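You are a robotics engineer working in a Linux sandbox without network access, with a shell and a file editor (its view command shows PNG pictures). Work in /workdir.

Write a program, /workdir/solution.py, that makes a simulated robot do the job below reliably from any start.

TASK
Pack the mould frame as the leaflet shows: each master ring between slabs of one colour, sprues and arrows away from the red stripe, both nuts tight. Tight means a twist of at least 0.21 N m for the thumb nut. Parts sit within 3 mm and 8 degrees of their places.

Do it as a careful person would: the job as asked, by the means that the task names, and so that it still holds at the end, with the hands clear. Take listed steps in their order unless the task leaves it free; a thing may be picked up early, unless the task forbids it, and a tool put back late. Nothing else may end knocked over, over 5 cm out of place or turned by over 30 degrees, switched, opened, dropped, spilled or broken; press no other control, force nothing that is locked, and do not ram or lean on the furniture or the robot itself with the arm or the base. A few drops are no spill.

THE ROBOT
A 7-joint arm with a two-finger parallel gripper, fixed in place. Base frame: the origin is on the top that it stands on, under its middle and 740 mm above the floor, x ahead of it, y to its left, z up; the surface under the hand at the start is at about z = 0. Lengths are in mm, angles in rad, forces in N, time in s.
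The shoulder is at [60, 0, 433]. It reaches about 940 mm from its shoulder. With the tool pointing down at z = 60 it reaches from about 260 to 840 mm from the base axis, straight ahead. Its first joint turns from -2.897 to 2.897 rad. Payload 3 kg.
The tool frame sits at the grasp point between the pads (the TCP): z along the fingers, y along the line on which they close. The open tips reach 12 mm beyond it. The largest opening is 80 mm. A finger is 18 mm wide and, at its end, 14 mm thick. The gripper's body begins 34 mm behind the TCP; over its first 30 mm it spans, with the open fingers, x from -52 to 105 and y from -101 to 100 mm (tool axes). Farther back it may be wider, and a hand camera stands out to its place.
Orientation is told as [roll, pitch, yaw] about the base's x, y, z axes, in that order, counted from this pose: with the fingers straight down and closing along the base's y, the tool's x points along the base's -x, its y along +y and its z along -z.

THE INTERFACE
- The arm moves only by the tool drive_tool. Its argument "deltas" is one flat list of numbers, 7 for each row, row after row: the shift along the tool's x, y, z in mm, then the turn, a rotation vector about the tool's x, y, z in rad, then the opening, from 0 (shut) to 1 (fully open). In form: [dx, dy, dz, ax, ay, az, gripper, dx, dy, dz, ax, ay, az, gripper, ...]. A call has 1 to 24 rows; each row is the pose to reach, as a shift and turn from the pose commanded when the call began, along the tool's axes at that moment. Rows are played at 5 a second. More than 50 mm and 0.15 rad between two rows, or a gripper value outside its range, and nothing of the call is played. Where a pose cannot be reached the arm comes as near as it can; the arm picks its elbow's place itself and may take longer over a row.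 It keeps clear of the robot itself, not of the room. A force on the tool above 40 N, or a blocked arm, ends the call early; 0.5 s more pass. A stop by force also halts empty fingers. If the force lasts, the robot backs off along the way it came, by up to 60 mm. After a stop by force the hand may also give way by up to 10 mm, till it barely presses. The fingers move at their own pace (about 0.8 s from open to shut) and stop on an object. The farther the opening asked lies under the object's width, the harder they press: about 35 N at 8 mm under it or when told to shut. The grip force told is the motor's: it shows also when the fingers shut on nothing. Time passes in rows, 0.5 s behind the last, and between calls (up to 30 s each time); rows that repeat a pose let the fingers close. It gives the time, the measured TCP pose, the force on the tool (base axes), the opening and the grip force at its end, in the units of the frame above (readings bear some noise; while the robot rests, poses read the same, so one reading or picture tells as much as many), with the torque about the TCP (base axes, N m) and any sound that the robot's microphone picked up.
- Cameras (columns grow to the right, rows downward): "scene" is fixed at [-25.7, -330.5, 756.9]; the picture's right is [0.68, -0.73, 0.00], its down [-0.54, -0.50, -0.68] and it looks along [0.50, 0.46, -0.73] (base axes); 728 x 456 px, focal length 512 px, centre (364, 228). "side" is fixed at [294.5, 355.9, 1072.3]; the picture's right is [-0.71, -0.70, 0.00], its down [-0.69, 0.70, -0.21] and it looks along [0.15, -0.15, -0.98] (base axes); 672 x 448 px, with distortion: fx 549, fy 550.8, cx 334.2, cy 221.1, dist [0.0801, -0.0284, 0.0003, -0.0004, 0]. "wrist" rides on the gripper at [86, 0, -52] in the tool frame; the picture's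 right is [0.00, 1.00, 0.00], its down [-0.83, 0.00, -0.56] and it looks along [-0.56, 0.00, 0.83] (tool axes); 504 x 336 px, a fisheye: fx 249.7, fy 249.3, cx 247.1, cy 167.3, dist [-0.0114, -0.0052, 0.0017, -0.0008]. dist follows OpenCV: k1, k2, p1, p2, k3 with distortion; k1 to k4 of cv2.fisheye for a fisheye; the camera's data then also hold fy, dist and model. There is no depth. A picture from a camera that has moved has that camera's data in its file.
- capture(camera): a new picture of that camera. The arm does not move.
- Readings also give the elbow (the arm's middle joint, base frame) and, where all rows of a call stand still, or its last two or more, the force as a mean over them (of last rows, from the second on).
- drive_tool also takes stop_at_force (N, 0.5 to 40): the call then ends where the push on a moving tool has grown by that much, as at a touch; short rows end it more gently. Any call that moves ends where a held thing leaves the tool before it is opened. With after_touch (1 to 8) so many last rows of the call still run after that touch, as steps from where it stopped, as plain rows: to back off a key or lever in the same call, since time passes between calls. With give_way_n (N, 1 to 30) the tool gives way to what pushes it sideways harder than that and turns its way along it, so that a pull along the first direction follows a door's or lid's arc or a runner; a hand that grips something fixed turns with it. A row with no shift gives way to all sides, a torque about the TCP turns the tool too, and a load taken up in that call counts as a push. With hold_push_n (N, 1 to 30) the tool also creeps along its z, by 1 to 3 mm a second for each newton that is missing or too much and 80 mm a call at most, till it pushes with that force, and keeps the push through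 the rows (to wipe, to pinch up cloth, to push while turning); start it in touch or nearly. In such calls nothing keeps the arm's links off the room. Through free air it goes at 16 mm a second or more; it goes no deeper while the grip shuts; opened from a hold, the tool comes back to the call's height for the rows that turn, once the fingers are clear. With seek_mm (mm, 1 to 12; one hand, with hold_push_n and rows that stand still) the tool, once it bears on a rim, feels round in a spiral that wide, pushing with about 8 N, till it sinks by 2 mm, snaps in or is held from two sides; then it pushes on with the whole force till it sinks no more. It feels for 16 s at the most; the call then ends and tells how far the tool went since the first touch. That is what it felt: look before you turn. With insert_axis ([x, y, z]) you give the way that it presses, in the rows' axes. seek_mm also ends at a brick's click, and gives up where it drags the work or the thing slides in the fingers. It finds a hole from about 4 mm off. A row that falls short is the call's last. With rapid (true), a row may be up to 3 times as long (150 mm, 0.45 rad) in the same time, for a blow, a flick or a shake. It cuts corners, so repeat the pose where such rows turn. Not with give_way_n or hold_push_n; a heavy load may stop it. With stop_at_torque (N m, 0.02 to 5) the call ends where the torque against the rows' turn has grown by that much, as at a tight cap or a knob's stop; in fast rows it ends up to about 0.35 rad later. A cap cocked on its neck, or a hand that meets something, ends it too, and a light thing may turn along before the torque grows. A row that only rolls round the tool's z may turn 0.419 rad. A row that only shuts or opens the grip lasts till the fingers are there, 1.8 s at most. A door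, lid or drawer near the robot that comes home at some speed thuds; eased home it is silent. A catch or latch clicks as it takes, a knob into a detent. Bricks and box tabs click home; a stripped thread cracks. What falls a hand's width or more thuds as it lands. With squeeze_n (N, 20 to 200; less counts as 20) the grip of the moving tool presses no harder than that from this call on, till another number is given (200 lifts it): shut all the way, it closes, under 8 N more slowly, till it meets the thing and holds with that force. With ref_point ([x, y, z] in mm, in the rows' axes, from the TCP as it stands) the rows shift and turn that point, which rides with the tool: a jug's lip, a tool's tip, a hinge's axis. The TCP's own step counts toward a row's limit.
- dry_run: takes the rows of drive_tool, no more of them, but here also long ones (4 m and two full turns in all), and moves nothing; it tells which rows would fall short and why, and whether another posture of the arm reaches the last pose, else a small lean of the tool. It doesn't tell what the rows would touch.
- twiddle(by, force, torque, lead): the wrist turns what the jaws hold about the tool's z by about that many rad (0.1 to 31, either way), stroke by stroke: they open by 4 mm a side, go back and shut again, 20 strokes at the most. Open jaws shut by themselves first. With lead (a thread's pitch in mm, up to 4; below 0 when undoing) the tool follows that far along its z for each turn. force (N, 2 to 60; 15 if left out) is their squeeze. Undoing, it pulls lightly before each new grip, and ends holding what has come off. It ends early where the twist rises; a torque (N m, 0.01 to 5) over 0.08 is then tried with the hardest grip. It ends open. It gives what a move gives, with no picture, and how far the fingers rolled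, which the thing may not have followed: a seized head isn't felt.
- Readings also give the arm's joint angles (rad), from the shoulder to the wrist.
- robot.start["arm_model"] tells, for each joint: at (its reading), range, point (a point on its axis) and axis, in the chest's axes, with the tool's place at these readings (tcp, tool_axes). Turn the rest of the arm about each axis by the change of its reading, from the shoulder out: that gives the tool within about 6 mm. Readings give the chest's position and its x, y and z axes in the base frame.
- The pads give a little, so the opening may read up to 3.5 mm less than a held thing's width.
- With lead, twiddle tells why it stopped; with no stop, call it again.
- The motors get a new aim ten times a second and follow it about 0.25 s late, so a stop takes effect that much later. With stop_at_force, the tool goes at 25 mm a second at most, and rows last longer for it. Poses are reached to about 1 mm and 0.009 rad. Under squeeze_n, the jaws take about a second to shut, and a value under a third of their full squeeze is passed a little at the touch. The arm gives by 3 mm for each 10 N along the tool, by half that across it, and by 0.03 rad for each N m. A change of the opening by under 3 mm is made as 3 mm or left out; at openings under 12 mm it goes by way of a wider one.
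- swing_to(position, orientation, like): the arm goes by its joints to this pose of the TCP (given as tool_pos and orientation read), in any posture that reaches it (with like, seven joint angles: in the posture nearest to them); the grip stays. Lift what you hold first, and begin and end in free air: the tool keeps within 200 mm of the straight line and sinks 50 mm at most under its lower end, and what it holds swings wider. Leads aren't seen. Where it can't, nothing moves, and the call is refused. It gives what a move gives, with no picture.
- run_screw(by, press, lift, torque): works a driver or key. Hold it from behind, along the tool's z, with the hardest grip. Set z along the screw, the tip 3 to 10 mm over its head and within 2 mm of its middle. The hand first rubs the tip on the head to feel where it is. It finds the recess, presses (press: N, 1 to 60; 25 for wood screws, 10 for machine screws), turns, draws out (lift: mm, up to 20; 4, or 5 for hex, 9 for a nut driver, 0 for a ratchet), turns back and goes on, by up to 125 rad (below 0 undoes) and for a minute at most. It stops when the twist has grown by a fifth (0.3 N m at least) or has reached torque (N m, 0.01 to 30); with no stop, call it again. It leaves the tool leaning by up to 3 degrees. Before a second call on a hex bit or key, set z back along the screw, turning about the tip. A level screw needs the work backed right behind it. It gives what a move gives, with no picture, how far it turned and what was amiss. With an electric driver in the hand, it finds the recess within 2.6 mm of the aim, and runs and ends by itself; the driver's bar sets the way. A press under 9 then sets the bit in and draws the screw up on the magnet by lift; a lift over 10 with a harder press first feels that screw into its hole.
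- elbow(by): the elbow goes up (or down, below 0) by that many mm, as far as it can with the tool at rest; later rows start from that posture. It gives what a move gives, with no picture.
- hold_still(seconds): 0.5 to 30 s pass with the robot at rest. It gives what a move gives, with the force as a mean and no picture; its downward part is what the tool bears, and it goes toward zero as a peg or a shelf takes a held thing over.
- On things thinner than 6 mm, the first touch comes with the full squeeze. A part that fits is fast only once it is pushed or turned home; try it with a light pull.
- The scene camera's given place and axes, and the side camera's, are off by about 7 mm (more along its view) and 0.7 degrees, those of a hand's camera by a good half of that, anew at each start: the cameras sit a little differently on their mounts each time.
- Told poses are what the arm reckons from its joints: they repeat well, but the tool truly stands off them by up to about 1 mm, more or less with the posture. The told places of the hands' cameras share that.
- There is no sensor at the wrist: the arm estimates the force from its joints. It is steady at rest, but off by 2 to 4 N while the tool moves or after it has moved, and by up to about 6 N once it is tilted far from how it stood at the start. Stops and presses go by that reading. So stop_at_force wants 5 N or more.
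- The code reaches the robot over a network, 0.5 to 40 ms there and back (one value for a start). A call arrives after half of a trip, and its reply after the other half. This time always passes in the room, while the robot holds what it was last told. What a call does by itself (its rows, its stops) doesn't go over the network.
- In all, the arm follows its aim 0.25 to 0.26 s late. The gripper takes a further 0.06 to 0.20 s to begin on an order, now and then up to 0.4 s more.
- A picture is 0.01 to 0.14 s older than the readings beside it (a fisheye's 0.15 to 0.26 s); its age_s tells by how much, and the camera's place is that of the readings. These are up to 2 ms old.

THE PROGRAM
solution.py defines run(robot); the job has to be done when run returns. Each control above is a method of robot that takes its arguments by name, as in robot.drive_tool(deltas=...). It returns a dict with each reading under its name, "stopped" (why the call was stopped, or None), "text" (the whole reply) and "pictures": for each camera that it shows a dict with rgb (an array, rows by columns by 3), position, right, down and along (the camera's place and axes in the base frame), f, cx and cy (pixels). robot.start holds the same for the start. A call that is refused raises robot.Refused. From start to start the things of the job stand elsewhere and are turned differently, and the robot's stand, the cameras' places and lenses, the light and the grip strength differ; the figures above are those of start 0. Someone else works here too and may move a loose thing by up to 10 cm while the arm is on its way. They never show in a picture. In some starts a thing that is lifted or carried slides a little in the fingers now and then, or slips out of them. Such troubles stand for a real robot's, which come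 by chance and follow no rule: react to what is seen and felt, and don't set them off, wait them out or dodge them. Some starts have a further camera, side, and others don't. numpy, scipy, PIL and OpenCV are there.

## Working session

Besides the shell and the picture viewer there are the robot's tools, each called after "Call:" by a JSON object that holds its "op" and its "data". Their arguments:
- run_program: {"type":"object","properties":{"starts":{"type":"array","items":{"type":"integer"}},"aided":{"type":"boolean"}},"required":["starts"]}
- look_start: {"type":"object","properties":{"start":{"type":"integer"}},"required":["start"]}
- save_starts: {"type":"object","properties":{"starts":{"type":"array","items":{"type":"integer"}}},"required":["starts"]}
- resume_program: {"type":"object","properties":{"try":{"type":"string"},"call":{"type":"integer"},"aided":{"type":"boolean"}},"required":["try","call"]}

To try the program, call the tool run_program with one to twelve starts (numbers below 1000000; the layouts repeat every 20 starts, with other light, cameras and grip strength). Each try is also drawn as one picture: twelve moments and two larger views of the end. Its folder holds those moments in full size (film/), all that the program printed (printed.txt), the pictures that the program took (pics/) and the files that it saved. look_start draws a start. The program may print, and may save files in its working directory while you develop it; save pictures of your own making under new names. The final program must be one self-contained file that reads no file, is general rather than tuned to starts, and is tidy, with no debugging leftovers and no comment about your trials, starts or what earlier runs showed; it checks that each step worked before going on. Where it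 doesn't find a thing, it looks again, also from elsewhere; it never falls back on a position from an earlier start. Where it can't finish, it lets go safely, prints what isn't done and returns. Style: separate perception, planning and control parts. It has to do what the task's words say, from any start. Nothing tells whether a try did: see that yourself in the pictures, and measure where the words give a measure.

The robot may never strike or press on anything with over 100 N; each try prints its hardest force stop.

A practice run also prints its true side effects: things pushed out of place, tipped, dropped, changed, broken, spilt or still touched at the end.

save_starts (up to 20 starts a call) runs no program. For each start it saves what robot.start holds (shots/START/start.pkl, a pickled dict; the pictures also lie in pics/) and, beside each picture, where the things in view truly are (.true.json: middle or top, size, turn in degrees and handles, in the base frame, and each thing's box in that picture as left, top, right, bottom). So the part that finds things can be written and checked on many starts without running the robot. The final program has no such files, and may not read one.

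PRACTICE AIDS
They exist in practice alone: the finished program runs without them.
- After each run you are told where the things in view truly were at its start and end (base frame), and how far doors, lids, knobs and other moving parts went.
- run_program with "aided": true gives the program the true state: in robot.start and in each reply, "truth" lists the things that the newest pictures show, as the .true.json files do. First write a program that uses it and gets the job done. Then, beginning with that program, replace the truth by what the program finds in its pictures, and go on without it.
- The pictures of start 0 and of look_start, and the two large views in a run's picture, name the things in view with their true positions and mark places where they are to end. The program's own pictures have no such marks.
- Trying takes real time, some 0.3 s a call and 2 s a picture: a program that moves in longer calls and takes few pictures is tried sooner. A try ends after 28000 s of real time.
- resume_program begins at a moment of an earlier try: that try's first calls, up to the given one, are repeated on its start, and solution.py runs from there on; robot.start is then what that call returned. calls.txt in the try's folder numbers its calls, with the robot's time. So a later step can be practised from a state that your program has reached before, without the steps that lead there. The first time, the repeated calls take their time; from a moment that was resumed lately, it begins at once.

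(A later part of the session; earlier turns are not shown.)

```bash
cd /workdir && cat src/30_planning.py
```

```text
# ======================================================================================
# Planning
# ======================================================================================

DOWN = turn(y=np.pi)                          # the tool's axes with the fingers straight down
FOLDED = 222.0                                # how near the wrist may come to the shoulder


def lean_of(tool):
    """The rotation vector that tips the fingers from straight down to where they point."""
    return unit(np.cross((0, 0, -1), tool[:3, 2])) * (np.pi - tilt_of(tool))


def heading_of(tool):
    """The tool's yaw without its lean."""
    return yaw_of(turn(*-lean_of(tool)) @ tool)


class Reach:
    """Which tool poses the arm can take, and at which joint angles."""

    def __init__(self, start):
        model, chest = start["arm_model"], np.array(start["chest position"])
        self.points, self.axes = model["point"] + chest, unit(np.array(model["axis"]))
        self.angles = np.array(model["at"])
        self.tool = rigid(Rotation.from_matrix(np.transpose(model["tool_axes"])).as_matrix(), model["tcp"] + chest)
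        self.shoulder, elbow, wrist = self.points[[1, 3, 5]]
        self.upper_arm, self.forearm = np.linalg.norm([elbow - self.shoulder, wrist - elbow], axis=1)
        x, y, z = carry(inverse(self.tool), wrist)
        self.crank, self.hand = np.hypot(x, y), -z
        self.roll_middle, self.roll_half = -np.mean(model["range"][6]), np.ptp(model["range"][6]) / 2
        self.least_bend = self.bend(self.tool) - self.angles[5] + model["range"][5][0]

    def radius(self, point):
        return np.linalg.norm(point[:2] - self.shoulder[:2])

    def bearing(self, point):
        return np.arctan2(point[1] - self.shoulder[1], point[0] - self.shoulder[0])

    def outward(self, tool, by):
        """The pose shifted away from the arm's column, if `by` is over 0."""
        return pose(*unit(tool[:2, 3] - self.shoulder[:2]) * max(0, by)) @ tool

    def aloft(self, bearing, radius=450, height=340):
        """A pose high over the bench."""
        return pose(*self.shoulder[:2], height, bearing) @ pose(radius) @ DOWN

    def is_twisted(self, tool, elbow):
        """Whether the elbow lies far to one side of the line from the shoulder to the tool."""
        return self.radius(elbow) * abs(np.sin(self.bearing(elbow) - self.bearing(tool[:, 3]))) > 120

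    def roll(self, tool):
        """How far the last joint is from the middle of its range."""
        return wrap(yaw_of(tool) - self.bearing(carry(tool, (0, 0, -self.hand))) - self.roll_middle)

    def span(self, tool):
        """The distance from the shoulder to the wrist."""
        x, y, z = carry(inverse(tool), self.shoulder)
        return np.hypot(np.hypot(x, y) - self.crank, z + self.hand)

    def bend(self, tool):
        """How far the hand is bent inward from the line of the forearm."""
        head = carry(tool, (0, 0, -self.hand))
        lean = np.arctan2(unit(head[:2] - self.shoulder[:2]) @ tool[:2, 2], -tool[2, 2])
        out = self.radius(head) - self.crank * np.cos(lean)
        down = self.shoulder[2] - head[2] + self.crank * np.sin(lean)
        span = np.hypot(out, down)
        cosine = (span ** 2 + self.forearm ** 2 - self.upper_arm ** 2) / (2 * self.forearm * span)
        return np.arctan2(out, down) - np.arccos(min(cosine, 1)) - lean

    def slack(self, tool):
        """The room that is left to the nearest limit; below 0 the pose is out of reach."""
        span, off_column = self.span(tool), self.radius(carry(tool, (0, 0, -self.hand))) - 225
        wrist = min(100 * (self.roll_half - 0.12 - abs(self.roll(tool))), 300 * (self.bend(tool) - self.least_bend) - 5)
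        return min(self.upper_arm + self.forearm - 3 - span, span - FOLDED, off_column, wrist)

    def tool_at(self, angles):
        frame = np.eye(4)
        turns = Rotation.from_rotvec(self.axes * (angles - self.angles)[:, None]).as_matrix()
        for axes, point in zip(turns, self.points):
            frame = frame @ rigid(axes, point - axes @ point)
        return frame @ self.tool

    def posture(self, tool, like=None):
        """The joint angles for a tool pose: near the given ones, else with the elbow upright."""
        if like is None:
            like = np.array([self.bearing(tool[:, 3]), 0.7, 0, 2.0, 0, 0.4, -self.roll(tool) - self.roll_middle])
        angles, scale, twists = like.copy(), np.array([1, 1, 1, 300, 300, 300]), [2, 4]
        for _ in range(12):
            back = inverse(self.tool_at(angles))
            slopes = np.array([scale * step_of(back @ self.tool_at(angles + d)) * 1e3 for d in np.eye(7) / 1e3]).T
            gaps = np.r_[scale * step_of(back @ tool), 30 * (like - angles)[twists]]
            change = np.linalg.lstsq(np.vstack([slopes, 30 * np.eye(7)[twists]]), gaps, rcond=None)[0]
            angles += change * 0.4 / max(0.4, np.abs(change).max())
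        return angles


def clearance(tool, opening, obstacles):
    """The least distance of the hand from the obstacles' points."""
    points = carry(inverse(tool), obstacles)
    points = points[np.abs(points[:, :2]).max(axis=1) < 140]
    return min(box_distance(points, *box).min(initial=30) for box in finger_boxes(opening) + HAND_BOXES)


def lowest(tool, boxes):
    corners = [corner for low, high in boxes for corner in itertools.product(*zip(low, high))]
    return carry(tool, corners)[:, 2].min()


def clears_bench(tool, opening):
    return lowest(tool, finger_boxes(opening)) > 0.4 and lowest(tool, HAND_BOXES) > 4


def hold_at(x, y, tips, yaw, lean=0.0):
    """The tool's pose over a point, with the finger tips at the height `tips`."""
    return pose(x, y, tips + TIP * np.cos(lean) + 9 * abs(np.sin(lean)), yaw) @ DOWN @ turn(y=lean)


class Grasp:
    """The tool's pose in a part's frame, with the width between the pads."""

    def __init__(self, tool, width, cost=0.0, spare=10.0):
        self.tool, self.width, self.cost, self.opening = tool, width, cost, min(80.0, width + spare)


ACROSS, ALONG, ALL_ROUND = (np.pi / 2, -np.pi / 2), (0, np.pi), np.radians(np.arange(0, 360, 15))
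NUT_GRIP, NUT_WIDTH = 4.0, 29.5               # the height of the finger tips on a nut, and their gap


def fitting_grasps(model):
    """The grasps with which a part can be put in its place."""
    if model is PIN:
        leans = np.radians(np.arange(-24, 25, 6))
        return [Grasp(hold_at(0, 0, 18, yaw, lean), 7.5) for yaw in ALL_ROUND for lean in leans]
    if model is NUT:
        return [Grasp(hold_at(0, 0, NUT_GRIP, yaw), NUT_WIDTH) for yaw in ALL_ROUND]
    if model is FRAME:
        return [Grasp(hold_at(0, 0, 2, yaw), 69.8) for yaw in ACROSS]
    if model is PLATE:
        return [Grasp(hold_at(0, 0, 9, yaw), 60) for yaw in ACROSS]
    if model is RING:
        holds = [(1.8, yaw + skew, 22.2, 4 * abs(skew)) for yaw in ACROSS for skew in (-0.6, -0.3, 0, 0.3, 0.6)]
    else:
        holds = [(4, yaw, 44.9, 0) for yaw in ACROSS] + [(4, yaw, 60.8, 2) for yaw in ALONG]
    return [Grasp(hold_at(0, 0, tips, yaw), width, cost + (10 - spare) / 3, spare)
            for tips, yaw, width, cost in holds for spare in (10, 6)]


def fetching_grasps(model):
    """The grasps with which a part can be shifted to where it is easier to take."""
    if model is PIN:
        return fitting_grasps(model)
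    if model is NUT:
        holds = [(0, 0, tips, yaw, NUT_WIDTH, tips / 2, 10) for yaw in ALL_ROUND for tips in (4, 10)]
    elif model is FRAME:
        bars = [(0, y, 69.8, abs(y) / 3) for y in (-18, -9, 0, 9, 18)]
        bars += [(-29, 0, 11.8, 2), (29, 0, 11.8, 2), (-96, 0, 30, 6), (96, 0, 30, 6)]
        holds = [(x, y, 2, yaw, width, cost, 10) for x, y, width, cost in bars for yaw in ACROSS]
    elif model is PLATE:
        holds = [(0, 0, 9, yaw, 60, 0, 10) for yaw in ACROSS] + [(0, 0, 9, yaw, 13, 2, 10) for yaw in ALONG]
    elif model is RING:
        holds = [(0, 0, tips, yaw + skew, 22.2, abs(skew) + tips, 8)
                 for yaw in ACROSS for skew in np.linspace(-0.75, 0.75, 7) for tips in (1.8, 5.5)]
        holds += [(0, 12.7, 1.2, yaw, 47.6, 5, 8) for yaw in ALONG] + [(0, 29, 1.2, yaw, 8, 7, 10) for yaw in ACROSS]
    else:
        sides = [(0, y, yaw, 44.9) for y in (-24, -12, 0, 12, 24) for yaw in ACROSS]
        sides += [(x, 0, yaw, 60.8) for x in (-17, -9, 0, 9, 17) for yaw in ALONG]
        holds = [(x, y, tips, yaw + skew, width, abs(x + y) / 6 + tips + 25 * abs(skew), 10 + 40 * abs(skew))
                 for x, y, yaw, width in sides for tips, skew in ((2, 0), (7, 0), (2, -0.25), (2, 0.25))]
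    leans = np.radians(np.arange(-20, 41, 5))
    return [Grasp(hold_at(x, y, tips, yaw, lean), *rest) for x, y, tips, yaw, *rest in holds for lean in leans]


def turning_grasps(part):
    """The level grasps along its y with which a part that has tipped over can be turned back."""
    pivots = {PIN: [((0, 0, z), 7.5, abs(z - 19) / 12) for z in (7, 19, 31)],
              NUT: [((0, 0, 11), NUT_WIDTH, 1)], RING: [((0, 12.7, 4.5), 47.6, 1)],
              **dict.fromkeys(SLABS, [((x, 0, 7), 60.8, abs(x) / 10) for x in (-12, 0, 12)])}
    on_pads = ((0, 4), (0, 9), (-4, 8), (4, 8), (-6.5, 10), (6.5, 10))
    upright = rigid(part.pose[:3, :3].T, 0) @ pose(yaw=yaw_of(part.pose))
    turns = [upright @ pose(yaw=yaw) @ DOWN @ turn(y=lean) for yaw in ALONG for lean in np.radians(range(-36, 55, 3))]
    return [Grasp(pose(*pivot) @ axes @ pose(-u, 0, -v), width, cost + np.hypot(u, v) / 2)
            for pivot, width, cost in pivots.get(part.model, ()) for axes in turns for u, v in on_pads]


def end_grasps(part):
    """The grasps on the foot and the top of a part that lies on its side, also with the pads' very corners."""
    length = part.model.high[2]
    ways = itertools.product(np.radians(np.arange(0, 360, 5)), ACROSS, (0, -5, 5, -8, 8, -9.7, 9.7), (9, 10.3, 11.6))
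    return [Grasp(pose(0, 0, length / 2, yaw) @ turn(x=side) @ pose(-u, 0, -v), length, u * u / 12 + 2 * v - 6, 8)
            for yaw, side, u, v in ways]


def any_grasps(part):
    """All grasps that suit the way in which a part lies."""
    grasps = fetching_grasps(part.model)
    if part.model in SLABS and tilt_of(part.pose) > 2:
        for grasp in grasps:
            grasp.tool = inverse(part.pose) @ part.turned_over().pose @ grasp.tool
    return grasps if part.is_level else grasps + turning_grasps(part) + end_grasps(part)


def turned_back(part):
    """The part on the bench, turned towards upright as far as one grasp allows.

    A pin stands on either end, and a ring sinks flat from half way.
    """
    rest = part.model.nearest_rest(tilt_of(part.pose))
    swing = np.radians(76 if part.model is NUT else 82)
    tilts = {PIN: (0, np.pi), RING: [np.pi / 4]}.get(part.model, [max(0, rest - swing)])
    return [part.tipped(tilt).grounded() for tilt in tilts if rest]


def ways_to_turn(part):
    """The part's pose; for a part that lies on its head, one for each way in which it can be turned back."""
    if tilt_of(part.pose) < 3.1:
        return [part.pose]
    yaws = np.add(yaw_of(part.pose), ALONG if part.model.period else ALL_ROUND[::2])
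    return [pose(*part.pose[:3, 3], yaw) @ turn(y=part.model.rests[-1]) for yaw in yaws]


def keeping_clear(grasps, parts):
    """The grasps with which the hand keeps off the bench for at least one of the parts' poses."""
    return [grasp for grasp in grasps if any(clears_bench(part.pose @ grasp.tool, grasp.opening) for part in parts)]


def equal_poses(model, place):
    """The poses in which the part looks as it does in this one."""
    return [place @ pose(yaw=yaw) for yaw in np.arange(0, 2 * np.pi - 0.01, model.period or np.pi / 12)]


class Step:
    """A part and its seat on the base plate.

    Counted from the seat, the part is lined up at `hover` and comes to rest at `rest`,
    and the finger tips have to stay over `rim`.
    """

    def __init__(self, model, seat, hover, rim, rest=0.0):
        self.model, self.seat, self.hover, self.rim, self.rest = model, seat, hover, rim, rest


def packing_steps():
    first, second, top = BASE_TOP, BASE_TOP + LAYER, BASE_TOP + 2 * LAYER
    over_studs, thread = STUD_TOP + 3, 6 * PITCH
    return ([Step(PIN, pose(x, y, 5, -0.7 * np.sign(x)), 12, 9) for x, y in BUSHES]
            + [Step(FRAME, pose(z=first), over_studs - first, 0)]
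            + [Step(bed, pose(x, 0, first), 15, LAYER) for bed, x in zip(BEDS, WINDOWS)]
            + [Step(RING, pose(x, CAVITY_Y, second - 4.5), 8, 4.5) for x in WINDOWS]
            + [Step(FRAME, pose(z=second), over_studs - second, 4.5)]
            + [Step(cover, pose(x, 0, second), 15, LAYER) for cover, x in zip(COVERS, WINDOWS)]
            + [Step(PLATE, pose(z=top), over_studs - top, 0)]
            + [Step(NUT, pose(x, y, top + PLATE_THICK), over_studs - top - PLATE_THICK, 0, thread) for x, y in STUDS])


def is_seated(part, seat, proud):
    """Whether a part is in its seat, or at most so far over it."""
    x, y, z = part.middle - Thing(part.model, seat).middle
    turned = wrap(yaw_of(part.pose) - yaw_of(seat), part.model.period) if part.model.period else 0
    return np.hypot(x, y) < 2.5 and -2 < z < proud and abs(turned) < 0.1 and tilt_of(part.pose) < 0.08 + proud / 50


class Planner:
    def __init__(self, reach):
        self.reach = reach
        self.area = np.float32([reach.shoulder[:2]])          # the outline of what is known to be bench
        self.barred = []                                      # the tool's poses in grasps that have just failed

    def note_bench(self, point):
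        self.area = cv2.convexHull(np.float32([*self.area, point[:2]]))[:, 0]

    def off_bench(self, point):
        return -cv2.pointPolygonTest(self.area, point[:2].tolist(), True)

    def cost(self, tool, opening, obstacles):
        """How awkward a tool pose is; infinite where it is out of reach or would collide."""
        slack = min(self.reach.slack(tool), self.reach.slack(raised(tool, 40)))
        if slack < 0 or not clears_bench(tool, opening) or self.off_bench(carry(tool, (0, 0, -self.reach.hand))) > 110:
            return np.inf
        room = clearance(tool, opening, obstacles)
        return np.inf if room < 1 else 30 / (slack + 5) + 12 / (room + 1)

    def is_barred(self, tool):
        changes = (inverse(tool) @ other for other in self.barred)
        return any(np.linalg.norm(c[:3, 3]) < 6 and abs(c[1, 1]) > 0.9 and c[2, 2] > 0.98 for c in changes)

    def ranked(self, grasps, part, obstacles):
        """The grasps that are possible, with their costs, the best first."""
        options = []
        for grasp in grasps:
            tool = part.pose @ grasp.tool
            cost = np.inf if self.is_barred(tool) else self.cost(tool, grasp.opening, obstacles)
            options.append((cost + grasp.cost + 12 * (np.pi - tilt_of(tool)), grasp))
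        return sorted((option for option in options if option[0] < np.inf), key=lambda option: option[0])

    def grasp_to_fit(self, part, seat, obstacles):
        """The cost of the best grasp to bring a part to its seat, that grasp, and the part's pose there."""
        best = (np.inf, None, None)
        if not part.is_level:
            return best
        for taking, grasp in self.ranked(fitting_grasps(part.model), part, obstacles)[:14]:
            for place in equal_poses(part.model, seat):
                tool = place @ grasp.tool
                off_front = abs(wrap(yaw_of(tool) - yaw_of(seat) - np.pi / 2))
                rolled = abs(self.reach.roll(tool) - self.reach.roll(part.pose @ grasp.tool))
                cost = taking + off_front + rolled / 3
                if cost < best[0]:
                    cost += self.cost(raised(tool, 10), grasp.width + 6, obstacles) / 2
                    best = min(best, (cost, grasp, place), key=lambda option: option[0])
        return best

    def free_places(self, part, obstacles, raised_floor):
        """The part at free places on the bench, or on a thing that serves as a floor; the nearest first."""
        changes = itertools.product(grid(342, 18).reshape(-1, 3), ALL_ROUND[::3] - np.pi)
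        for shift, yaw in sorted(changes, key=lambda change: np.linalg.norm(change[0]) + 80 * abs(change[1])):
            middle = part.middle + shift
            if self.off_bench(middle) < 0 and 290 < self.reach.radius(middle) < 740:
                foot = raised_floor.model.level if raised_floor and raised_floor.gap(middle) < -18 else 0
                there = Thing(part.model, about(part.middle, pose(*shift[:2], foot, yaw)) @ part.pose)
                beside = obstacles[(obstacles[:, 2] > foot + 1) & (obstacles[:, 2] < 101)]
                if there.gap(beside).min() > max(12, 30 - part.model.radius):
                    yield there

    def is_handy(self, part, seat, obstacles):
        """Whether a part at this pose is easy to take to its seat."""
        grasp = self.grasp_to_fit(part, seat, obstacles)[1]
        return grasp is not None and self.cost(part.pose @ grasp.tool, grasp.opening, obstacles) < 3

    def grasp_to_fetch(self, part, seat, obstacles, raised_floor, turning):
        """A grasp and a free pose at which the part is turned more upright, or else is easier to take; or None."""
        def first_easy(options, there):
            return next((g for g in options if self.cost(there.pose @ g.tool, g.opening, obstacles) < 4), None)

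        resting = part.resting()
        goals = turned_back(part) if turning else [resting]
        grasps = [grasp for _, grasp in self.ranked(keeping_clear(any_grasps(part), goals), part, obstacles)]
        onward = keeping_clear(keeping_clear(turning_grasps(resting), turned_back(resting)), [resting])
        for goal in goals:
            suited = keeping_clear(grasps, [goal])[:12]
            for there in self.free_places(goal, obstacles, raised_floor) if suited else ():
                grasp = first_easy(suited, there)
                if grasp and (turning or first_easy(onward, there) or self.is_handy(there, seat, obstacles)):
                    return grasp, there.pose
        return None

    def push(self, part, obstacles):
        """Two poses of the shut fingers: behind a part, and where they have pushed it into the open; or None."""
        if part.points[:, 2].max() > part.resting().points[:, 2].max() + 2:
            return None
        options, walls = [(np.inf, None)], obstacles[(obstacles[:, 2] < 101) & (part.gap(obstacles) < 220)]
        for yaw, aside, spin in itertools.product(np.radians(range(0, 360, 5)), (0, -4, 4, -8, 8), ACROSS + ALONG):
            course = pose(*part.middle[:2], 0, yaw)
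            tool = course @ hold_at(carry(inverse(course), part.points)[:, 0].min() - 18, aside, 1.5, spin)
            worst = 0
            for length in range(0, 190, 12):
                shift = pose(*length * course[:3, 0])
                worst = max(worst, self.cost(shift @ tool, 1, obstacles))
                gap = Thing(part.model, shift @ part.pose).gap(walls).min(initial=25) if worst < np.inf else -np.inf
                if gap < -3 or self.off_bench(carry(shift, part.middle)) > 20:
                    break
                if length > 20 and gap > 12:
                    options.append((worst + abs(aside) / 2 + length / 8 - gap, (tool, shift @ tool)))
        return min(options, key=lambda option: option[0])[1]

    def drag(self, part, obstacles):
        """Two poses of the shut fingers: on top of a part, and where they have drawn it into the open; or None."""
        points, options = part.points, []
        walls = obstacles[obstacles[:, 2] > points[:, 2].min() + 3]

        def openness(shift):
            gaps = [Thing(part.model, pose(*share * shift) @ part.pose).gap(walls).min() for share in (0.3, 1)]
            return np.minimum(gaps, 20).sum() - abs(self.reach.radius(part.middle + shift) - 500) / 10

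        shift = max((carry(pose(yaw=yaw), (35, 0, 0)) for yaw in ALL_ROUND), key=openness)
        tops = points[points[:, 2] > points[:, 2].max() - 0.7]
        for top, yaw, aside in itertools.product(tops[::len(tops) // 12 + 1], ALL_ROUND, (0, -6, 6)):
            tool = hold_at(*top[:2], top[2] - 1.5, yaw) @ pose(aside)
            ends = tool, pose(*shift) @ tool
            off_middle = np.linalg.norm(np.cross(top - part.middle, unit(shift))[2])
            options.append((sum(self.cost(end, 1, obstacles) for end in ends) + (abs(aside) + off_middle) / 4, ends))
        cost, ends = min(options, key=lambda option: option[0])
        return ends if cost < np.inf else None

    def viewpoint(self, target, height, obstacles, yaw, avoid=()):
        """A tool pose, near this yaw but not near those to avoid, from which the hand camera sees a point well."""
        options = []
        slants, lifts = (0.45, 0.3, 0.6, 0.1, 0.75, -0.1), (0, 50, 110, 180)
        for turned, slant, aside, lift in itertools.product(ALL_ROUND - np.pi, slants, (0, -0.5, 0.5), lifts):
            eye = height + lift + 52 - target[2]
            tool = pose(*target[:2], height + lift, yaw + turned) @ pose(86 - eye * np.tan(slant), eye * aside) @ DOWN
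            repeated = sum(abs(wrap(yaw + turned - yaw_of(other))) < 1.3 for other in avoid)
            options.append((abs(turned) + 3 * abs(slant - 0.45) + 4 * abs(aside) + lift / 40 + 8 * repeated, tool))
        for _, tool in sorted(options, key=lambda option: option[0]):
            if self.reach.slack(tool) > 15 and clearance(tool, 80, obstacles) > 12:
                return tool
        return None

    def between(self, a, b, share):
        """A pose on the way from a to b that keeps the last joint within its range."""
        spin = wrap(heading_of(b) - heading_of(a))
        wanted = self.reach.roll(b) - self.reach.roll(a) + self.reach.bearing(b[:, 3]) - self.reach.bearing(a[:, 3])
        spin += 2 * np.pi * np.round((wanted - spin) / (2 * np.pi)) * (abs(spin) > 0.2)
        axes = turn(*(1 - share) * lean_of(a) + share * lean_of(b)) @ pose(yaw=heading_of(a) + share * spin) @ DOWN
        return rigid(axes[:3, :3], a[:3, 3] + share * (b[:3, 3] - a[:3, 3]))

    def swing(self, tool, angles, goal, obstacles):
        """Poses over the tool and over the goal between which the arm can go by its joints, and its last angles."""
        for height in range(100, 420, 40):
            ends = [at_height(end, max(end[2, 3], height)) for end in (tool, goal)]
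            first, last = self.reach.posture(ends[0], angles), self.reach.posture(ends[1])
            way = [self.reach.tool_at(first + share * (last - first)) for share in np.linspace(0, 1, 25)[1:-1]]
            if all(lowest(p, finger_boxes(80) + HAND_BOXES) > 62 and clearance(p, 80, obstacles) > 12 for p in way):
                return ends[0], ends[1], last
        return None

    def safe_height(self, tool, load, obstacles):
        """The least height at which the tool, and a load in the tool's frame, pass over this place."""
        height = 75.0
        if load:
            carried = Thing(load.model, tool @ load.pose)
            standing = obstacles[len(STAND):]
            under = standing[carried.gap(standing) < 22, 2].max(initial=16 if load.model.radius < 60 else 42)
            height = under + 12 + tool[2, 3] - carried.points[:, 2].min()
        while height < 330 and clearance(at_height(tool, height), 80, obstacles) < 8:
            height += 10
        return height

    def route(self, a, b, load, obstacles):
        """Waypoints from a to b that stay low but clear, and keep off the arm's column."""
        reach = self.reach
        turned = max(abs(reach.roll(b) - reach.roll(a)), np.linalg.norm(lean_of(b) - lean_of(a)))
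        count = int(max(apart(a, b) / 30, turned / 0.26)) + 1
        way = [self.between(a, b, k / count) for k in range(count + 1)]
        least = min(280.0, reach.radius(a[:, 3]), reach.radius(b[:, 3]))
        way = [reach.outward(tool, least - reach.radius(tool[:, 3])) for tool in way]
        heights = [a[2, 3]] + [self.safe_height(tool, load, obstacles) for tool in way[1:-1]] + [b[2, 3]]
        heights = np.maximum(heights, min(a[2, 3], b[2, 3]))
        way = [at_height(tool, max(heights[max(k - 1, 0):k + 2])) for k, tool in enumerate(way)]
        return [reach.outward(tool, 1.3 * (FOLDED - 5 - reach.span(tool))) for tool in way] + [b]
```

```bash
cd /workdir && cat src/40_control.py
```

```text
# ======================================================================================
# Control
# ======================================================================================

TIGHT = 0.21                                  # N m
WRIST_GIVE = 0.03                             # rad for each N m
RUBS = (1.0, 1.6, 2.4)                        # the radii with which a part that has caught feels for its way


class Failure(Exception):
    """A step did not work."""


class Impasse(Exception):
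    """The job cannot go on."""


SETBACKS = (Failure, ValueError, cv2.error)   # a picture that can't be worked out counts as a failed step


class Arm:
    """Moves the tool by absolute poses, and keeps track of the pose that is commanded."""

    def __init__(self, robot, planner):
        self.robot, self.planner, self.mount = robot, planner, Mount()
        self.read(robot.start)
        self.aim, self.opening = self.pose, self.width
        self.first_view = self.view_of(robot.start["pictures"]["wrist"])

    def read(self, reply):
        axes = Rotation.from_euler("xyz", reply["orientation"]).as_matrix() @ DOWN[:3, :3]
        self.pose, self.width = rigid(axes, reply["tool_pos"]), reply["grip_width"]
        self.torque, self.angles, self.elbow = (np.array(reply[key]) for key in ("ft_torque", "joint angles", "elbow"))
        self.force = np.array(reply["wrist_force"])  # DBG

    def view_of(self, picture):
        view = View(picture, self.mount, self.width)
        self.mount.note(self.pose, view.told)
        return view

    def look(self):
        return self.view_of(self.robot.capture(camera="wrist")["pictures"]["wrist"])

    def play(self, poses, **options):
        """Drives through the poses, one for each row."""
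        first = 0
        while first < len(poses):
            batch = poses[first:first + 24]
            steps = [step_of(inverse(self.aim) @ p) for p in batch]
            count = max(1, len(list(itertools.takewhile(lambda step: np.linalg.norm(step[3:]) < 2.7, steps))))
            rows = [np.r_[step, np.clip(self.opening / 80, 0, 1)] for step in steps[:count]]
            try:
                reply = self.robot.drive_tool(deltas=np.ravel(rows).tolist(), **options)
            except self.robot.Refused as refusal:
                raise Failure(f"a move was refused: {refusal}") from refusal
            self.read(reply)
            if reply["stopped"] or "out of reach" in reply["text"]:
                self.aim = self.pose
                raise Failure(reply["stopped"] or "a pose is out of reach")
            self.aim, first = batch[count - 1], first + count
            if self.opening == 0 and self.width < 2:
                raise Failure("the fingers are empty")

    def move(self, *waypoints, stride=40.0, settle=0, **options):
        """Goes through the waypoints by at most `stride` a row, then rests for `settle` rows."""
        poses, at = [], self.aim
        for goal in waypoints:
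            swing = 8 * np.linalg.norm(step_of(inverse(at) @ self.planner.between(at, goal, 1 / 8))[3:])
            count = int(np.ceil(max(np.linalg.norm(goal[:3, 3] - at[:3, 3]) / stride, swing / 0.135) - 1e-6))
            poses += [self.planner.between(at, goal, (k + 1) / count) for k in range(count)]
            at = goal
        self.play(poses + [at] * settle, **options)

    def swing(self, goal, posture):
        """Goes by the joints to a pose. Tells whether the arm found a way."""
        orientation = Rotation.from_matrix(goal[:3, :3] @ DOWN[:3, :3].T).as_euler("xyz")
        try:
            reply = self.robot.swing_to(position=goal[:3, 3].tolist(), orientation=orientation.tolist(),
                                        like=posture.tolist())
        except self.robot.Refused:
            log('swing refused', goal, posture, _tb.format_exc()[-300:])  # DBG
            return False
        self.read(reply)
        self.aim = self.pose if reply["stopped"] else goal
        if reply["stopped"]:
            raise Failure(reply["stopped"])
        return True

    def grip(self, opening):
        self.opening = opening
        self.play([self.aim] * 3)

    def come_down_to(self, goal, size):
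        """Comes to rest at the goal from just above it, again if a load of this size is not true to it."""
        for allowed in (0.3, 0.35, 0.4, 0.5, np.inf):
            self.move(raised(goal, 4), goal, settle=2)
            error = step_of(inverse(goal) @ self.pose)
            if np.hypot(*error[:2]) + 0.5 * size * abs(error[5]) < allowed:
                break
            if size * abs(error[5]) > 0.25:
                self.play([raised(goal, 4) @ turn(z=0.03 + allowed / 50)])

    def lag(self):
        """How far something holds the tool up over its commanded height."""
        return self.pose[2, 3] - self.aim[2, 3]

    def rub(self, level, radius):
        """Circles round a pose, and comes to rest in it."""
        circle = [pose(radius * np.cos(a), radius * np.sin(a)) @ level for a in np.arange(10) * np.pi / 4]
        self.play(circle + [level] * 3)

    def sink(self, goal):
        """Lowers the load to the goal, feeling round under a light push wherever it catches.

        Gives the height that is left.
        """
        for height in np.arange(0, self.aim[2, 3] - goal[2, 3] - 0.5, 2.0)[::-1]:
            level = raised(goal, height)
            self.play([level] * 2)
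            for radius in RUBS:
                if self.lag() > 1:
                    log('caught', height, self.lag(), inverse(level) @ self.pose, self.force, self.torque)  # DBG
                    self.rub(level, radius)
            if self.lag() > 2:
                break
        return self.pose[2, 3] - goal[2, 3]

    def roll(self, angle):
        count = int(np.ceil(abs(angle) / 0.38))
        self.play([self.aim @ turn(z=angle * (k + 1) / count) for k in range(count)])

    def grip_nut(self):
        self.grip(0.0)
        if abs(self.width - NUT_WIDTH) > 3:
            raise Failure("the fingers do not hold the nut")

    def spin_down(self, stroke, heights):
        """Runs a held nut down in long strokes, going to the next height after each. Ends open, half rolled back."""
        for height in heights:
            if self.opening:
                self.roll(-stroke / 2)
                self.grip_nut()
            self.roll(stroke)
            log('stroke', self.lag(), self.force, self.torque, self.width)  # DBG
            self.opening = NUT_WIDTH + 9
            self.play([self.aim])
            self.play([at_height(self.aim, height)])
            self.roll(-stroke / 2)

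    def twist(self):
        """Turns a nut on slowly by one stroke, or till it is tight, and tells whether it is.

        A tight nut bears more than the torque asked, and stands while the fingers ride over its knurls.
        """
        def feel():
            self.play([self.aim @ turn(z=step)] * 2)
            return (self.torque[2] + step_of(inverse(self.pose) @ self.aim)[5] / WRIST_GIVE) / 2

        back, step, torques, widths, tight = 2.5, 0.08, [], [], False
        self.roll(-back)
        free = [feel() for _ in range(8)]
        self.grip_nut()
        while len(torques) < 52 and not tight:
            torques.append(feel() - np.mean(free))
            widths.append(self.width)
            rises = np.diff(widths[-20:])
            tight = sum(torque > TIGHT for torque in torques[-20:]) >= 3 and rises[rises > 0.15].sum() > 0.85
        log('torque', tight, np.mean(free), np.array(torques))  # DBG
        self.grip(NUT_WIDTH + 9)
        self.roll(back - step * len(free + torques))
        return tight
```

```bash
cd /workdir && sed -n 1,270p src/50_job.py
```

```text
# ======================================================================================
# The job
# ======================================================================================

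STOCK = {PLATE: 1, FRAME: 2, HOLDER: 1, NUT: 2, RING: 3, PIN: 2, **dict.fromkeys(SLABS, 2)}   # slabs count by colour
AROUND = [pose(x, y) for x, y in ((-240, 70), (-240, -130), (0, -140), (240, -90), (240, 110), (0, 130))]
STEADY = (0.6, 0.6, 0.6, 0.003, 0.003, 0.004)  # how far the mould may seem off its known pose


class Job:
    def __init__(self, robot):
        self.robot = robot
        self.reach = Reach(robot.start)
        self.planner = Planner(self.reach)
        self.arm = Arm(robot, self.planner)
        self.stack = Stack(Thing(BASE, np.eye(4)))
        self.mould = None                     # the stack at its pose
        self.loose = []                       # the things round it
        self.leaflet = np.zeros((0, 3))
        self.chance = np.random.default_rng(0)
        self.load = None                      # the part in the hand, with its pose in the tool frame
        self.last = None                      # where that part lay, or where it left the hand
        self.strays_first = True              # whether parts that lie askew or on others are taken first
        self.flush_readings = []              # how proud the slabs that were flush felt

    # ---------------------------------------------------------------------------- moving

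    def known(self, but=None):
        packed = [Thing(thing.model, self.mould.pose @ thing.pose) for thing in self.stack.things if self.mould]
        return packed + [thing for thing in self.loose if thing is not but]

    def obstacles(self, but=None):
        return np.vstack([STAND, self.leaflet] + [thing.points for thing in self.known(but)])

    def travel(self, goal):
        way = self.planner.route(self.arm.aim, goal, self.load, self.obstacles())
        self.arm.move(*way, stride=20 if self.load else 40, settle=3)

    def fly(self, goal):
        """Takes the empty hand to a pose, by the joints where it can, so that the elbow stays upright."""
        arm = self.arm
        plan = self.planner.swing(arm.aim, arm.angles, goal, self.obstacles())
        if plan:
            start, end, posture = plan
            arm.move(start)
            arm.swing(end, posture)
        arm.opening = 80.0
        self.travel(goal)

    def untwist(self):
        """Brings the elbow upright. An arm that lies round the stand's mast backs off it and passes it tucked in."""
        arm, reach, front = self.arm, self.reach, self.reach.aloft(1.0, height=400)
        arm.move(at_height(arm.aim, 400))
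        if arm.swing(front, reach.posture(front)):
            return
        for bearing in MAST_BEARING + np.array([-0.2, 0.2, 0.6]):
            stage = reach.aloft(bearing, 480, 400) @ turn(z=2.0)
            arm.swing(stage, reach.posture(stage, arm.angles))
        for stage in [reach.aloft(MAST_BEARING + turned, 150, 750) for turned in (0.6, -0.3, -1.2)] + [front]:
            if not arm.swing(stage, reach.posture(stage)):
                raise Impasse("the arm finds no way past its mast")

    def look_at(self, target, height, yaw=None, avoid=()):
        yaw = yaw_of(self.arm.aim) if yaw is None else yaw
        tool = self.planner.viewpoint(target, height, self.obstacles(), yaw, avoid)
        if tool is None:
            raise Failure("there is no pose from which to see that place")
        self.fly(tool)
        return self.arm.look()

    # --------------------------------------------------------------------------- finding

    def overviews(self):
        """Views of the whole bench: those of the start, then new ones from high above."""
        yield self.arm.first_view
        yield from (View(picture) for name, picture in self.robot.start["pictures"].items() if name != "wrist")
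        for bearing in (0, 0.8, -0.8, 1.6, -1.6):
            self.fly(self.reach.aloft(bearing))
            yield self.arm.look()
            yield View(self.robot.capture(camera="scene")["pictures"]["scene"])

    def find_mould(self):
        """Finds the base plate. Gives a view of it from above."""
        for overview in self.overviews():
            for rough in detect(overview, BASE, self.reach.shoulder, 750):
                self.arm.move(at_height(self.arm.aim, max(self.arm.aim[2, 3], 300)))
                view = self.look_at(carry(rough.pose, (0, 70, 0)), 290, yaw_of(rough.pose) + np.pi / 2)
                for base in detect(view, BASE, rough.pose[:, 3], 100):
                    self.mould = Thing(self.stack, base.pose)
                    return view
        raise Failure("the base plate is nowhere to be seen")

    def calibrate(self):
        """Finds the hand camera's true mount and the base plate's exact pose from views all round."""
        views = []
        for yaw, height, y in ((0, 200, 0), (0, 90, 0), (-1, 110, 0), (1.2, 110, 0), (2.1, 100, -10), (np.pi, 90, -25)):
            tool = self.mould.pose @ pose(0, y, height, np.pi / 2 + yaw) @ DOWN
            if self.reach.slack(tool) > 5 and clearance(tool, 80, self.obstacles()) > 15:
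                self.fly(tool)
                views.append(self.arm.look())
        base = Thing(BASE, self.mould.pose)
        misfit = calibrate(self.arm.mount, views, [base])
        log('calib', len(views), misfit, self.arm.mount.correction, base.pose, pic=(views[1], [base]))  # DBG
        if misfit > 0.6:
            raise Failure("the views of the base plate do not agree")
        self.mould.pose = base.pose

    def missing(self, model):
        return max(0, STOCK[model] - len(alike(self.known(), model)))

    def take_stock(self, view, models=(PLATE, FRAME, HOLDER, *BEDS, NUT, RING)):
        """Notes the parts that a view shows lying on the bench and that are not known yet."""
        eye = view.camera[:3, 3]
        middle = eye[:2] - 0.45 * eye[2] * view.tool[:2, 0]
        for model in filter(self.missing, models):
            for thing in detect(view, model, middle, 1.1 * eye[2], self.missing(model), self.known()):
                if self.missing(model) and all(other.gap(thing.points).min() > -4 for other in self.known()):
                    self.loose.append(thing)
                    self.planner.note_bench(thing.pose[:, 3])
                    if model is HOLDER:
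                        self.loose += [Thing(PIN, thing.pose @ pose(x, 0, 4)) for x in (-30, 30)]
                    log('stock', thing.model.name, thing.pose, thing.support, colour_match(view, thing))  # DBG
        log('survey', pic=(view, self.loose or [self.mould]))  # DBG

    def survey(self, height, turned):
        """Looks over the bench round the mould, from one side, till no part is missing."""
        for spot in AROUND:
            if any(self.missing(model) for model in STOCK):
                yaw = yaw_of(self.mould.pose) + np.pi / 2 + turned
                self.take_stock(self.look_at((self.mould.pose @ spot)[:3, 3], height, yaw))

    def follow(self, view, point, but=None):
        """Updates the poses of the loose things round a point, also of those that someone has moved."""
        for thing in self.loose:
            if thing is not but and thing.gap(point) < 170 and view.shows(thing.points).mean() > 0.5:
                others = self.known(thing)
                found = [locate(view, thing, others=others)]
                if found[0].support < 0.5 and thing.lies_flat:
                    found = detect(view, thing.model, thing.pose[:, 3], 110, 1, others)
                    log('follow', thing.model.name, [(t.model.name, _fmt(inverse(thing.pose) @ t.pose), _fmt(t.support)) for t in found])  # DBG
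                if found and found[0].model is thing.model and found[0].support > 0.7:
                    thing.pose = found[0].pose

    def follow_mould(self, views):
        """Updates the base plate's pose if the views show that it has slid."""
        fits = [refine(views, locate(view, self.mould, 6, 0.05, self.loose), others=self.loose) for view in views]
        moved = max(fits, key=lambda fit: fit.support)
        still = refine(views, self.mould, np.divide(STEADY, 100), self.loose)
        log('mould', inverse(self.mould.pose) @ moved.pose, moved.support, still.support)  # DBG
        if moved.support > max(0.4, still.support + 0.2):
            self.mould.pose = moved.pose

    def search(self, model, last, hunches=()):
        """Looks from three sides round a pose, if a part of this kind has got away."""
        if self.missing(model):
            views = []
            for _ in range(3):
                views.append(self.look_at(last[:3, 3] * [1, 1, 0], 140, avoid=[view.tool for view in views]))
                self.follow(views[-1], last[:3, 3])
            if apart(last, self.mould.pose) < BASE.radius:
                self.follow_mould(views)
            self.loose += find_stray(views, model, last, hunches, self.known(), self.leaflet, self.chance)
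            for view in views:
                self.take_stock(view)

    def confirm(self, view, part, within):
        """Updates a part's pose from a near view. Tells whether it is still there, and forgets it if not."""
        others = self.known(part)
        if within > 5 and part.lies_flat:
            found = detect(view, part.model, part.pose[:, 3], within, 1, others)
            log('confirm', part.model.name, [(t.model.name, _fmt(inverse(part.pose) @ t.pose), _fmt(t.support), _fmt(colour_match(view, t))) for t in found], pic=(view, found or [part]))  # DBG
        else:
            seen = locate(view, part, min(within, 4), 0.04, others)
            log('confirm', part.model.name, inverse(part.pose) @ seen.pose, seen.support, colour_match(view, seen), pic=(view, [seen]))  # DBG
            found = [seen] * bool(sureness(view, seen) > 0.45)
        if found and found[0].model is part.model:
            part.pose = found[0].pose
            return True
        self.loose = [thing for thing in self.loose if thing is not part] + found[:1]
        return False

    def at_hand(self, model):
        """The loose parts of a kind. Looks again if one is missing, or may have been taken for its twin.

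        Once the beds are packed, a slab that shows a cavity is a cover turned over.
        """
        self.search(model, self.last)
        if not any(thing.model is model for thing in self.loose):
            for twin in alike(self.loose, model):
                if self.confirm(self.look_at(twin.middle, 90), twin, 40) and model in COVERS:
                    twin.model, twin.pose = model, twin.turned_over().pose
                self.search(model, twin.pose)
        for spot in AROUND:
            self.search(model, self.mould.pose @ spot)
        return [thing for thing in self.loose if thing.model is model]

    def find(self, model, seat):
        """A loose part of this kind, just seen from near, as are its neighbours."""
        for attempt in range(4):
            parts = self.at_hand(model)
            if not parts and attempt > 1:
                raise Impasse(f"no {model.name} is to be found")
            if not parts:
                continue
            strays = [part for part in parts if self.strays_first and not (part.is_level and part.pose[2, 3] < 5)]
            plans = [(self.planner.grasp_to_fit(part, seat, self.obstacles(part)), part) for part in strays or parts]
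            (_, grasp, _), part = min(plans, key=lambda plan: plan[0][0])
            view = self.look_at(part.middle, 90, yaw_of(part.pose @ grasp.tool) if grasp else None)
            if self.confirm(view, part, 40):
                self.follow(view, part.middle, but=part)
                return part
            self.last = part.pose
        raise Failure(f"the {model.name} is not where it was seen")

    # -------------------------------------------------------------------------- handling

    def take(self, part, grasp):
        """Picks a part up. A grasp that fails stays barred."""
        def over(height):
            tool = part.pose @ grasp.tool
            return pose(*height * unit([0, 0, 1] - tool[2, 1] * tool[:3, 1])) @ tool

        arm = self.arm
        arm.opening, self.last = grasp.opening, part.pose
        self.planner.barred.append(over(0))
        self.travel(at_height(over(25), max(over(25)[2, 3], 72)))
        arm.move(over(25), stride=5, settle=3, stop_at_force=12)
        if not self.confirm(arm.look(), part, 2.5):
            raise Failure(f"the {part.model.name} is gone from its place")
        self.loose.remove(part)
        arm.move(over(20), over(0), stride=5, settle=2, stop_at_force=10)
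        arm.grip(0.0)
        if not grasp.width - 5 < arm.width < (grasp.width + grasp.opening) / 2:
            raise Failure(f"the fingers missed the {part.model.name}")
        self.planner.barred = []
        view = arm.look()
        model = part.model
        if model in SLABS and arm.width > 30:
            model = squashed(model, abs(grasp.tool[0, 1]) > 0.7, arm.width)
        seen = refine([view], Thing(model, part.pose), (0.6, 1, 0.2, 0.003, 0.003, 0.02), self.known(), view.tool)
        log('shut', arm.width, inverse(view.tool) @ seen.pose @ grasp.tool, seen.support, pic=(view, [seen]))  # DBG
        self.load = Thing(model, inverse(view.tool) @ seen.pose)
        arm.move(raised(arm.aim, 20), stride=10)

    def nudge(self, part):
        """Shifts a part that can't be gripped into the open with the finger tips, if they get at it. Tells whether."""
        arm, obstacles = self.arm, self.obstacles(part)
        ends = self.planner.push(part, obstacles) or self.planner.drag(part, obstacles)
        log('drag', part.pose, *(ends or ()))  # DBG
        self.planner.barred, self.last = [], part.pose
        self.loose.remove(part)
        if ends:
            self.travel(at_height(ends[0], max(ends[0][2, 3] + 20, 72)))
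            arm.grip(1.0)
            arm.move(raised(ends[0], 6), stride=5, stop_at_force=10)
            arm.move(ends[0], stride=2)
            arm.move(ends[1], stride=4, stop_at_force=15)
            self.last = ends[1] @ inverse(ends[0]) @ part.pose
            arm.move(raised(arm.aim, 30), stride=15)
        return bool(ends)

    def check_load(self):
        """Takes a picture and updates from it how the load sits in the fingers. Gives the view and the part."""
        view = self.arm.look()
        part = find_in_hand(view, Thing(self.load.model, view.tool @ self.load.pose), [self.mould])
        self.load.pose = inverse(view.tool) @ part.pose
        return view, part

    def unload(self):
        if self.load:
```

```bash
cd /workdir && sed -n 271,530p src/50_job.py
```

```text
            self.load, self.last = None, self.arm.pose @ self.load.pose

    def let_go(self):
        self.unload()
        if self.arm.opening == 0:
            self.arm.grip(min(80.0, self.arm.width + 8))

    def put_down(self, place):
        """Sets the load down beside the mould."""
        arm = self.arm
        self.travel(raised(place, 22) @ inverse(self.load.pose))
        self.check_load()
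        tool = place @ inverse(self.load.pose)
        arm.move(raised(tool, 12), stride=5)
        arm.sink(raised(tool, 0.3))
        self.let_go()
        arm.move(raised(arm.aim, 30), stride=15)

    def line_up(self, step, place):
        """Brings the load over its place on the base plate. Gives the tool's pose with the load at that place."""
        arm, load = self.arm, self.load
        self.travel(raised(self.mould.pose @ place, step.hover + 9) @ inverse(load.pose))
        for _ in range(3):
            view, part = self.check_load()
            if part.support < 0.3:
                raise Failure(f"the {step.model.name} sits askew in the fingers")
            mould = refine([view], self.mould, STEADY, [part], pivot=self.mould.pose @ place)
            seat = pose(*(mould.pose @ place - self.mould.pose @ place)[:3, 3]) @ self.mould.pose @ place
            goal = (mould.pose @ place if load.model.radius > 60 else seat) @ inverse(load.pose)
            log('align', inverse(raised(goal, step.hover + 9)) @ view.tool, 'mould', inverse(self.mould.pose @ place) @ mould.pose @ place, mould.support, pic=(view, [part, mould]))  # DBG
            arm.come_down_to(raised(goal, step.hover), load.model.radius * bool(load.model.period))
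            if apart(goal, view.tool) < 1.5:
                break
        return goal

    def insert(self, step, place):
        """Lowers the load into its place, as far as the fingers can follow."""
        arm = self.arm
        for _ in range(3):
            tool = self.line_up(step, place)
            tips = lowest(tool, finger_boxes(arm.width)) - (tool @ self.load.pose)[2, 3]
            left = arm.sink(raised(tool, max(step.rest + 0.2, step.rim + 0.8 - tips)))
            log('sunk', left, arm.force)  # DBG
            if left < 1.8:
                return
            arm.move(raised(tool, step.hover), stride=6)
        raise Failure(f"the {step.model.name} does not go in")

    def press_on(self, point, opening):
        """Presses the finger tips on a point of the mould. Gives how much higher than that they meet it."""
        arm = self.arm
        flush = hold_at(*carry(self.mould.pose, point), yaw_of(arm.aim))
        self.travel(raised(flush, 28))
        arm.grip(opening)
        arm.move(raised(flush, 10), stride=6)
        for height in np.arange(7.5, -3, -2.5):
            arm.play([raised(flush, height)] * 2)
            if arm.lag() > 4:
                break
        log('pressed', arm.pose[2, 3] - flush[2, 3], arm.force)  # DBG
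        proud = arm.pose[2, 3] - flush[2, 3]
        arm.move(raised(flush, 28), stride=15)
        return proud

    def press_home(self, step):
        """Presses a slab down till it is flush with its frame."""
        proud = self.press_on(carry(step.seat, (0, 0, LAYER)), 14.0)
        if proud > 1.8:
            raise Failure(f"the {step.model.name} stands proud")
        self.flush_readings.append(proud)

    def bed_down(self, step):
        """Feels whether both ends of the press plate are down, and rubs it off the pins' shoulders if not."""
        arm, plate = self.arm, Thing(PLATE, self.mould.pose @ step.seat)
        grasp = min(fitting_grasps(PLATE), key=lambda grasp: abs(self.reach.roll(plate.pose @ grasp.tool)))
        tool = plate.pose @ grasp.tool
        self.travel(raised(tool, 28))
        for radius in RUBS:
            ends = [self.press_on(carry(step.seat, (x, 0, PLATE_THICK)), 1.0) for x in (-64, 64)]
            if max(ends) < np.median(self.flush_readings) + 1.1:
                return
            arm.opening = grasp.opening
            arm.move(raised(tool, 28), stride=15, settle=3)
            arm.move(raised(tool, 1), stride=5, stop_at_force=10)
            arm.grip(0.0)
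            arm.rub(raised(tool, -1.5), radius)
            log('rubbed', arm.lag(), arm.force, arm.width)  # DBG
            self.let_go()
            arm.move(raised(tool, 28), stride=15)

    def sits(self, step):
        """Whether the camera shows the part in its seat."""
        seat = self.mould.pose @ step.seat
        view = self.look_at(seat[:3, 3], 100)
        mould = refine([view], self.mould, STEADY, [Thing(step.model, seat)], seat)
        seat = mould.pose @ step.seat
        part = refine([view], Thing(step.model, seat), (1, 1, 0.3, 0.005, 0.005, 0.05), [mould])
        log('placed', inverse(seat) @ part.pose, part.support, colour_match(view, part), pic=(view, [part, mould]))  # DBG
        return sureness(view, part) > 0.6 and is_seated(part, seat, 2)

    def nut_hold(self, step):
        """The tool's pose on the seated nut, with the last joint in the middle of its range."""
        stud = (self.mould.pose @ step.seat)[:3, 3]
        return hold_at(*stud[:2], stud[2] + NUT_GRIP, self.reach.bearing(stud) + self.reach.roll_middle)

    def screw_on(self, step):
        """Puts the held nut on its stud and runs it down till it is tight."""
        arm, hold, stroke = self.arm, self.nut_hold(step), np.radians(300)
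        spun = yaw_of(hold) + stroke / 2 - yaw_of(self.mould.pose @ step.seat @ inverse(self.load.pose))
        self.insert(step, step.seat @ pose(yaw=spun))
        arm.play([pose(*arm.aim[:2, 3], arm.aim[2, 3] - 1.9, yaw_of(arm.aim)) @ DOWN] * 2)
        log('preload', arm.lag(), arm.force)  # DBG
        self.unload()
        turns = np.arange(stroke, step.rest / PITCH * 2 * np.pi, stroke) / (2 * np.pi)
        arm.spin_down(stroke, hold[2, 3] + step.rest - PITCH * turns)
        self.tighten()

    def tighten(self):
        if not any(self.arm.twist() for _ in range(12)):
            raise Impasse("the nut does not get tight")

    def plan_fetch(self, part, seat):
        bare_base = Thing(BASE, self.mould.pose) if part.model is PIN else None
        for turning, place in itertools.product((True, False), ways_to_turn(part)):
            part.pose = place
            plan = self.planner.grasp_to_fetch(part, seat, self.obstacles(part), bare_base, turning)
            if plan:
                return plan
        return None

    def ready(self, model, seat):
        """A loose part, the grasp to fit it and its pose in the seat. A part that lies badly is laid better first."""
        for _ in range(6):
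            part = self.find(model, seat)
            _, grasp, place = self.planner.grasp_to_fit(part, seat, self.obstacles(part))
            if grasp:
                log('grasp', _, grasp.tool)  # DBG
                return part, grasp, place
            plan = self.plan_fetch(part, seat) if len(self.planner.barred) < 2 else None
            if plan is None:
                self.strays_first = self.nudge(part)
                self.search(model, self.last)
                break
            grasp, place = plan
            log('fetch', grasp.tool, part.pose, place, 'tools', part.pose @ grasp.tool, place @ grasp.tool)  # DBG
            self.take(part, grasp)
            self.put_down(place)
            self.loose += [Thing(part.model, place)] * bool(part.is_level)
            self.search(model, place)
        raise Failure(f"the hand cannot get at the {model.name}")

    def finish(self, step):
        """Lifts the hand off a part in its seat, and makes sure that the part is right down."""
        self.arm.move(raised(self.arm.aim, 25), stride=13)
        if step.model in SLABS:
            self.press_home(step)
        if step.model is PLATE:
            self.bed_down(step)

    def bring(self, step):
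        """Finds the step's part and puts it in its seat."""
        part, grasp, place = self.ready(step.model, self.mould.pose @ step.seat)
        self.take(part, grasp)
        if step.model is NUT:
            self.screw_on(step)
        else:
            self.insert(step, inverse(self.mould.pose) @ place)
            self.let_go()
        self.finish(step)
        if not self.sits(step):
            raise Failure(f"the {step.model.name} does not sit in its place")

    def free_hand(self):
        """Puts back what the hand still holds, and lifts it clear."""
        arm = self.arm
        log('recover', arm.width, arm.pose, pic=(arm.look(), [Thing(self.load.model, arm.pose @ self.load.pose)] if self.load else [self.mould]))  # DBG
        if self.load and arm.width > 2:
            arm.move(raised(arm.aim, 10), stride=5)
            self.put_down(self.last)
        else:
            self.let_go()
            arm.move(raised(arm.aim, 30), stride=15)

    def recover(self, step):
        """Finds out where the part has got to after a failure. If it is in its seat, finishes the step and tells so."""
        self.free_hand()
        self.search(step.model, self.last, [raised(self.mould.pose @ step.seat, by) for by in (0, step.rest)])
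        seat, proud = self.mould.pose @ step.seat, 9 if step.model in SLABS else step.rest + 2.8
        seated = [part for part in self.loose if part.model is step.model and is_seated(part, seat, proud)]
        if not seated:
            return False
        self.loose.remove(seated[0])
        if step.model is NUT:
            self.arm.opening = NUT_WIDTH + 9
            self.travel(raised(self.nut_hold(step), 30))
            self.arm.move(self.nut_hold(step), stride=5, stop_at_force=10)
            self.tighten()
        self.finish(step)
        return True

    def fit(self, step):
        self.last, self.planner.barred, self.strays_first = self.mould.pose, [], True
        for attempt in range(12):
            try:
                if not (attempt and self.recover(step)):
                    self.bring(step)
                self.stack.things.append(Thing(step.model, step.seat))
                return
            except SETBACKS as failure:
                log('FAIL', failure)  # DBG
                print(f"{step.model.name}: {failure}")
        raise Impasse(f"the {step.model.name} could not be fitted")

    def explore(self):
        view = self.find_mould()
        self.leaflet = find_leaflet(view, self.mould.pose)
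        self.calibrate()
        self.leaflet = find_leaflet(view, self.mould.pose)
        self.take_stock(view, [PLATE, FRAME])
        for height, turned in ((180, 0), (130, np.pi), (150, np.pi / 2)):
            self.survey(height, turned)

    def prepare(self):
        """Finds the mould and the parts, starting anew from elsewhere if that fails."""
        for attempt in range(4):
            try:
                if self.reach.is_twisted(self.arm.pose, self.arm.elbow):
                    self.untwist()
                if attempt:
                    self.fly(self.reach.aloft(0.8 * (attempt - 2)))
                self.explore()
                return
            except SETBACKS as failure:
                log('FAIL', failure)  # DBG
                print(f"looking round: {failure}")
        raise Impasse("the mould and its parts could not be made out")


def run(robot):
    job, steps = Job(robot), packing_steps()
    try:
        job.prepare()
        while steps:
            job.fit(steps[0])
            steps.pop(0)
        print("The mould frame is packed and both nuts are tight.")
    except (Impasse, *SETBACKS) as failure:
        print(f"Stopped: {failure}. Not done: {', '.join(step.model.name for step in steps)}.")
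    try:
        job.free_hand()
        job.arm.move(at_height(job.arm.aim, max(job.arm.aim[2, 3], 180)))
    except SETBACKS as failure:
        print(f"The hand could not be drawn back: {failure}.")
```

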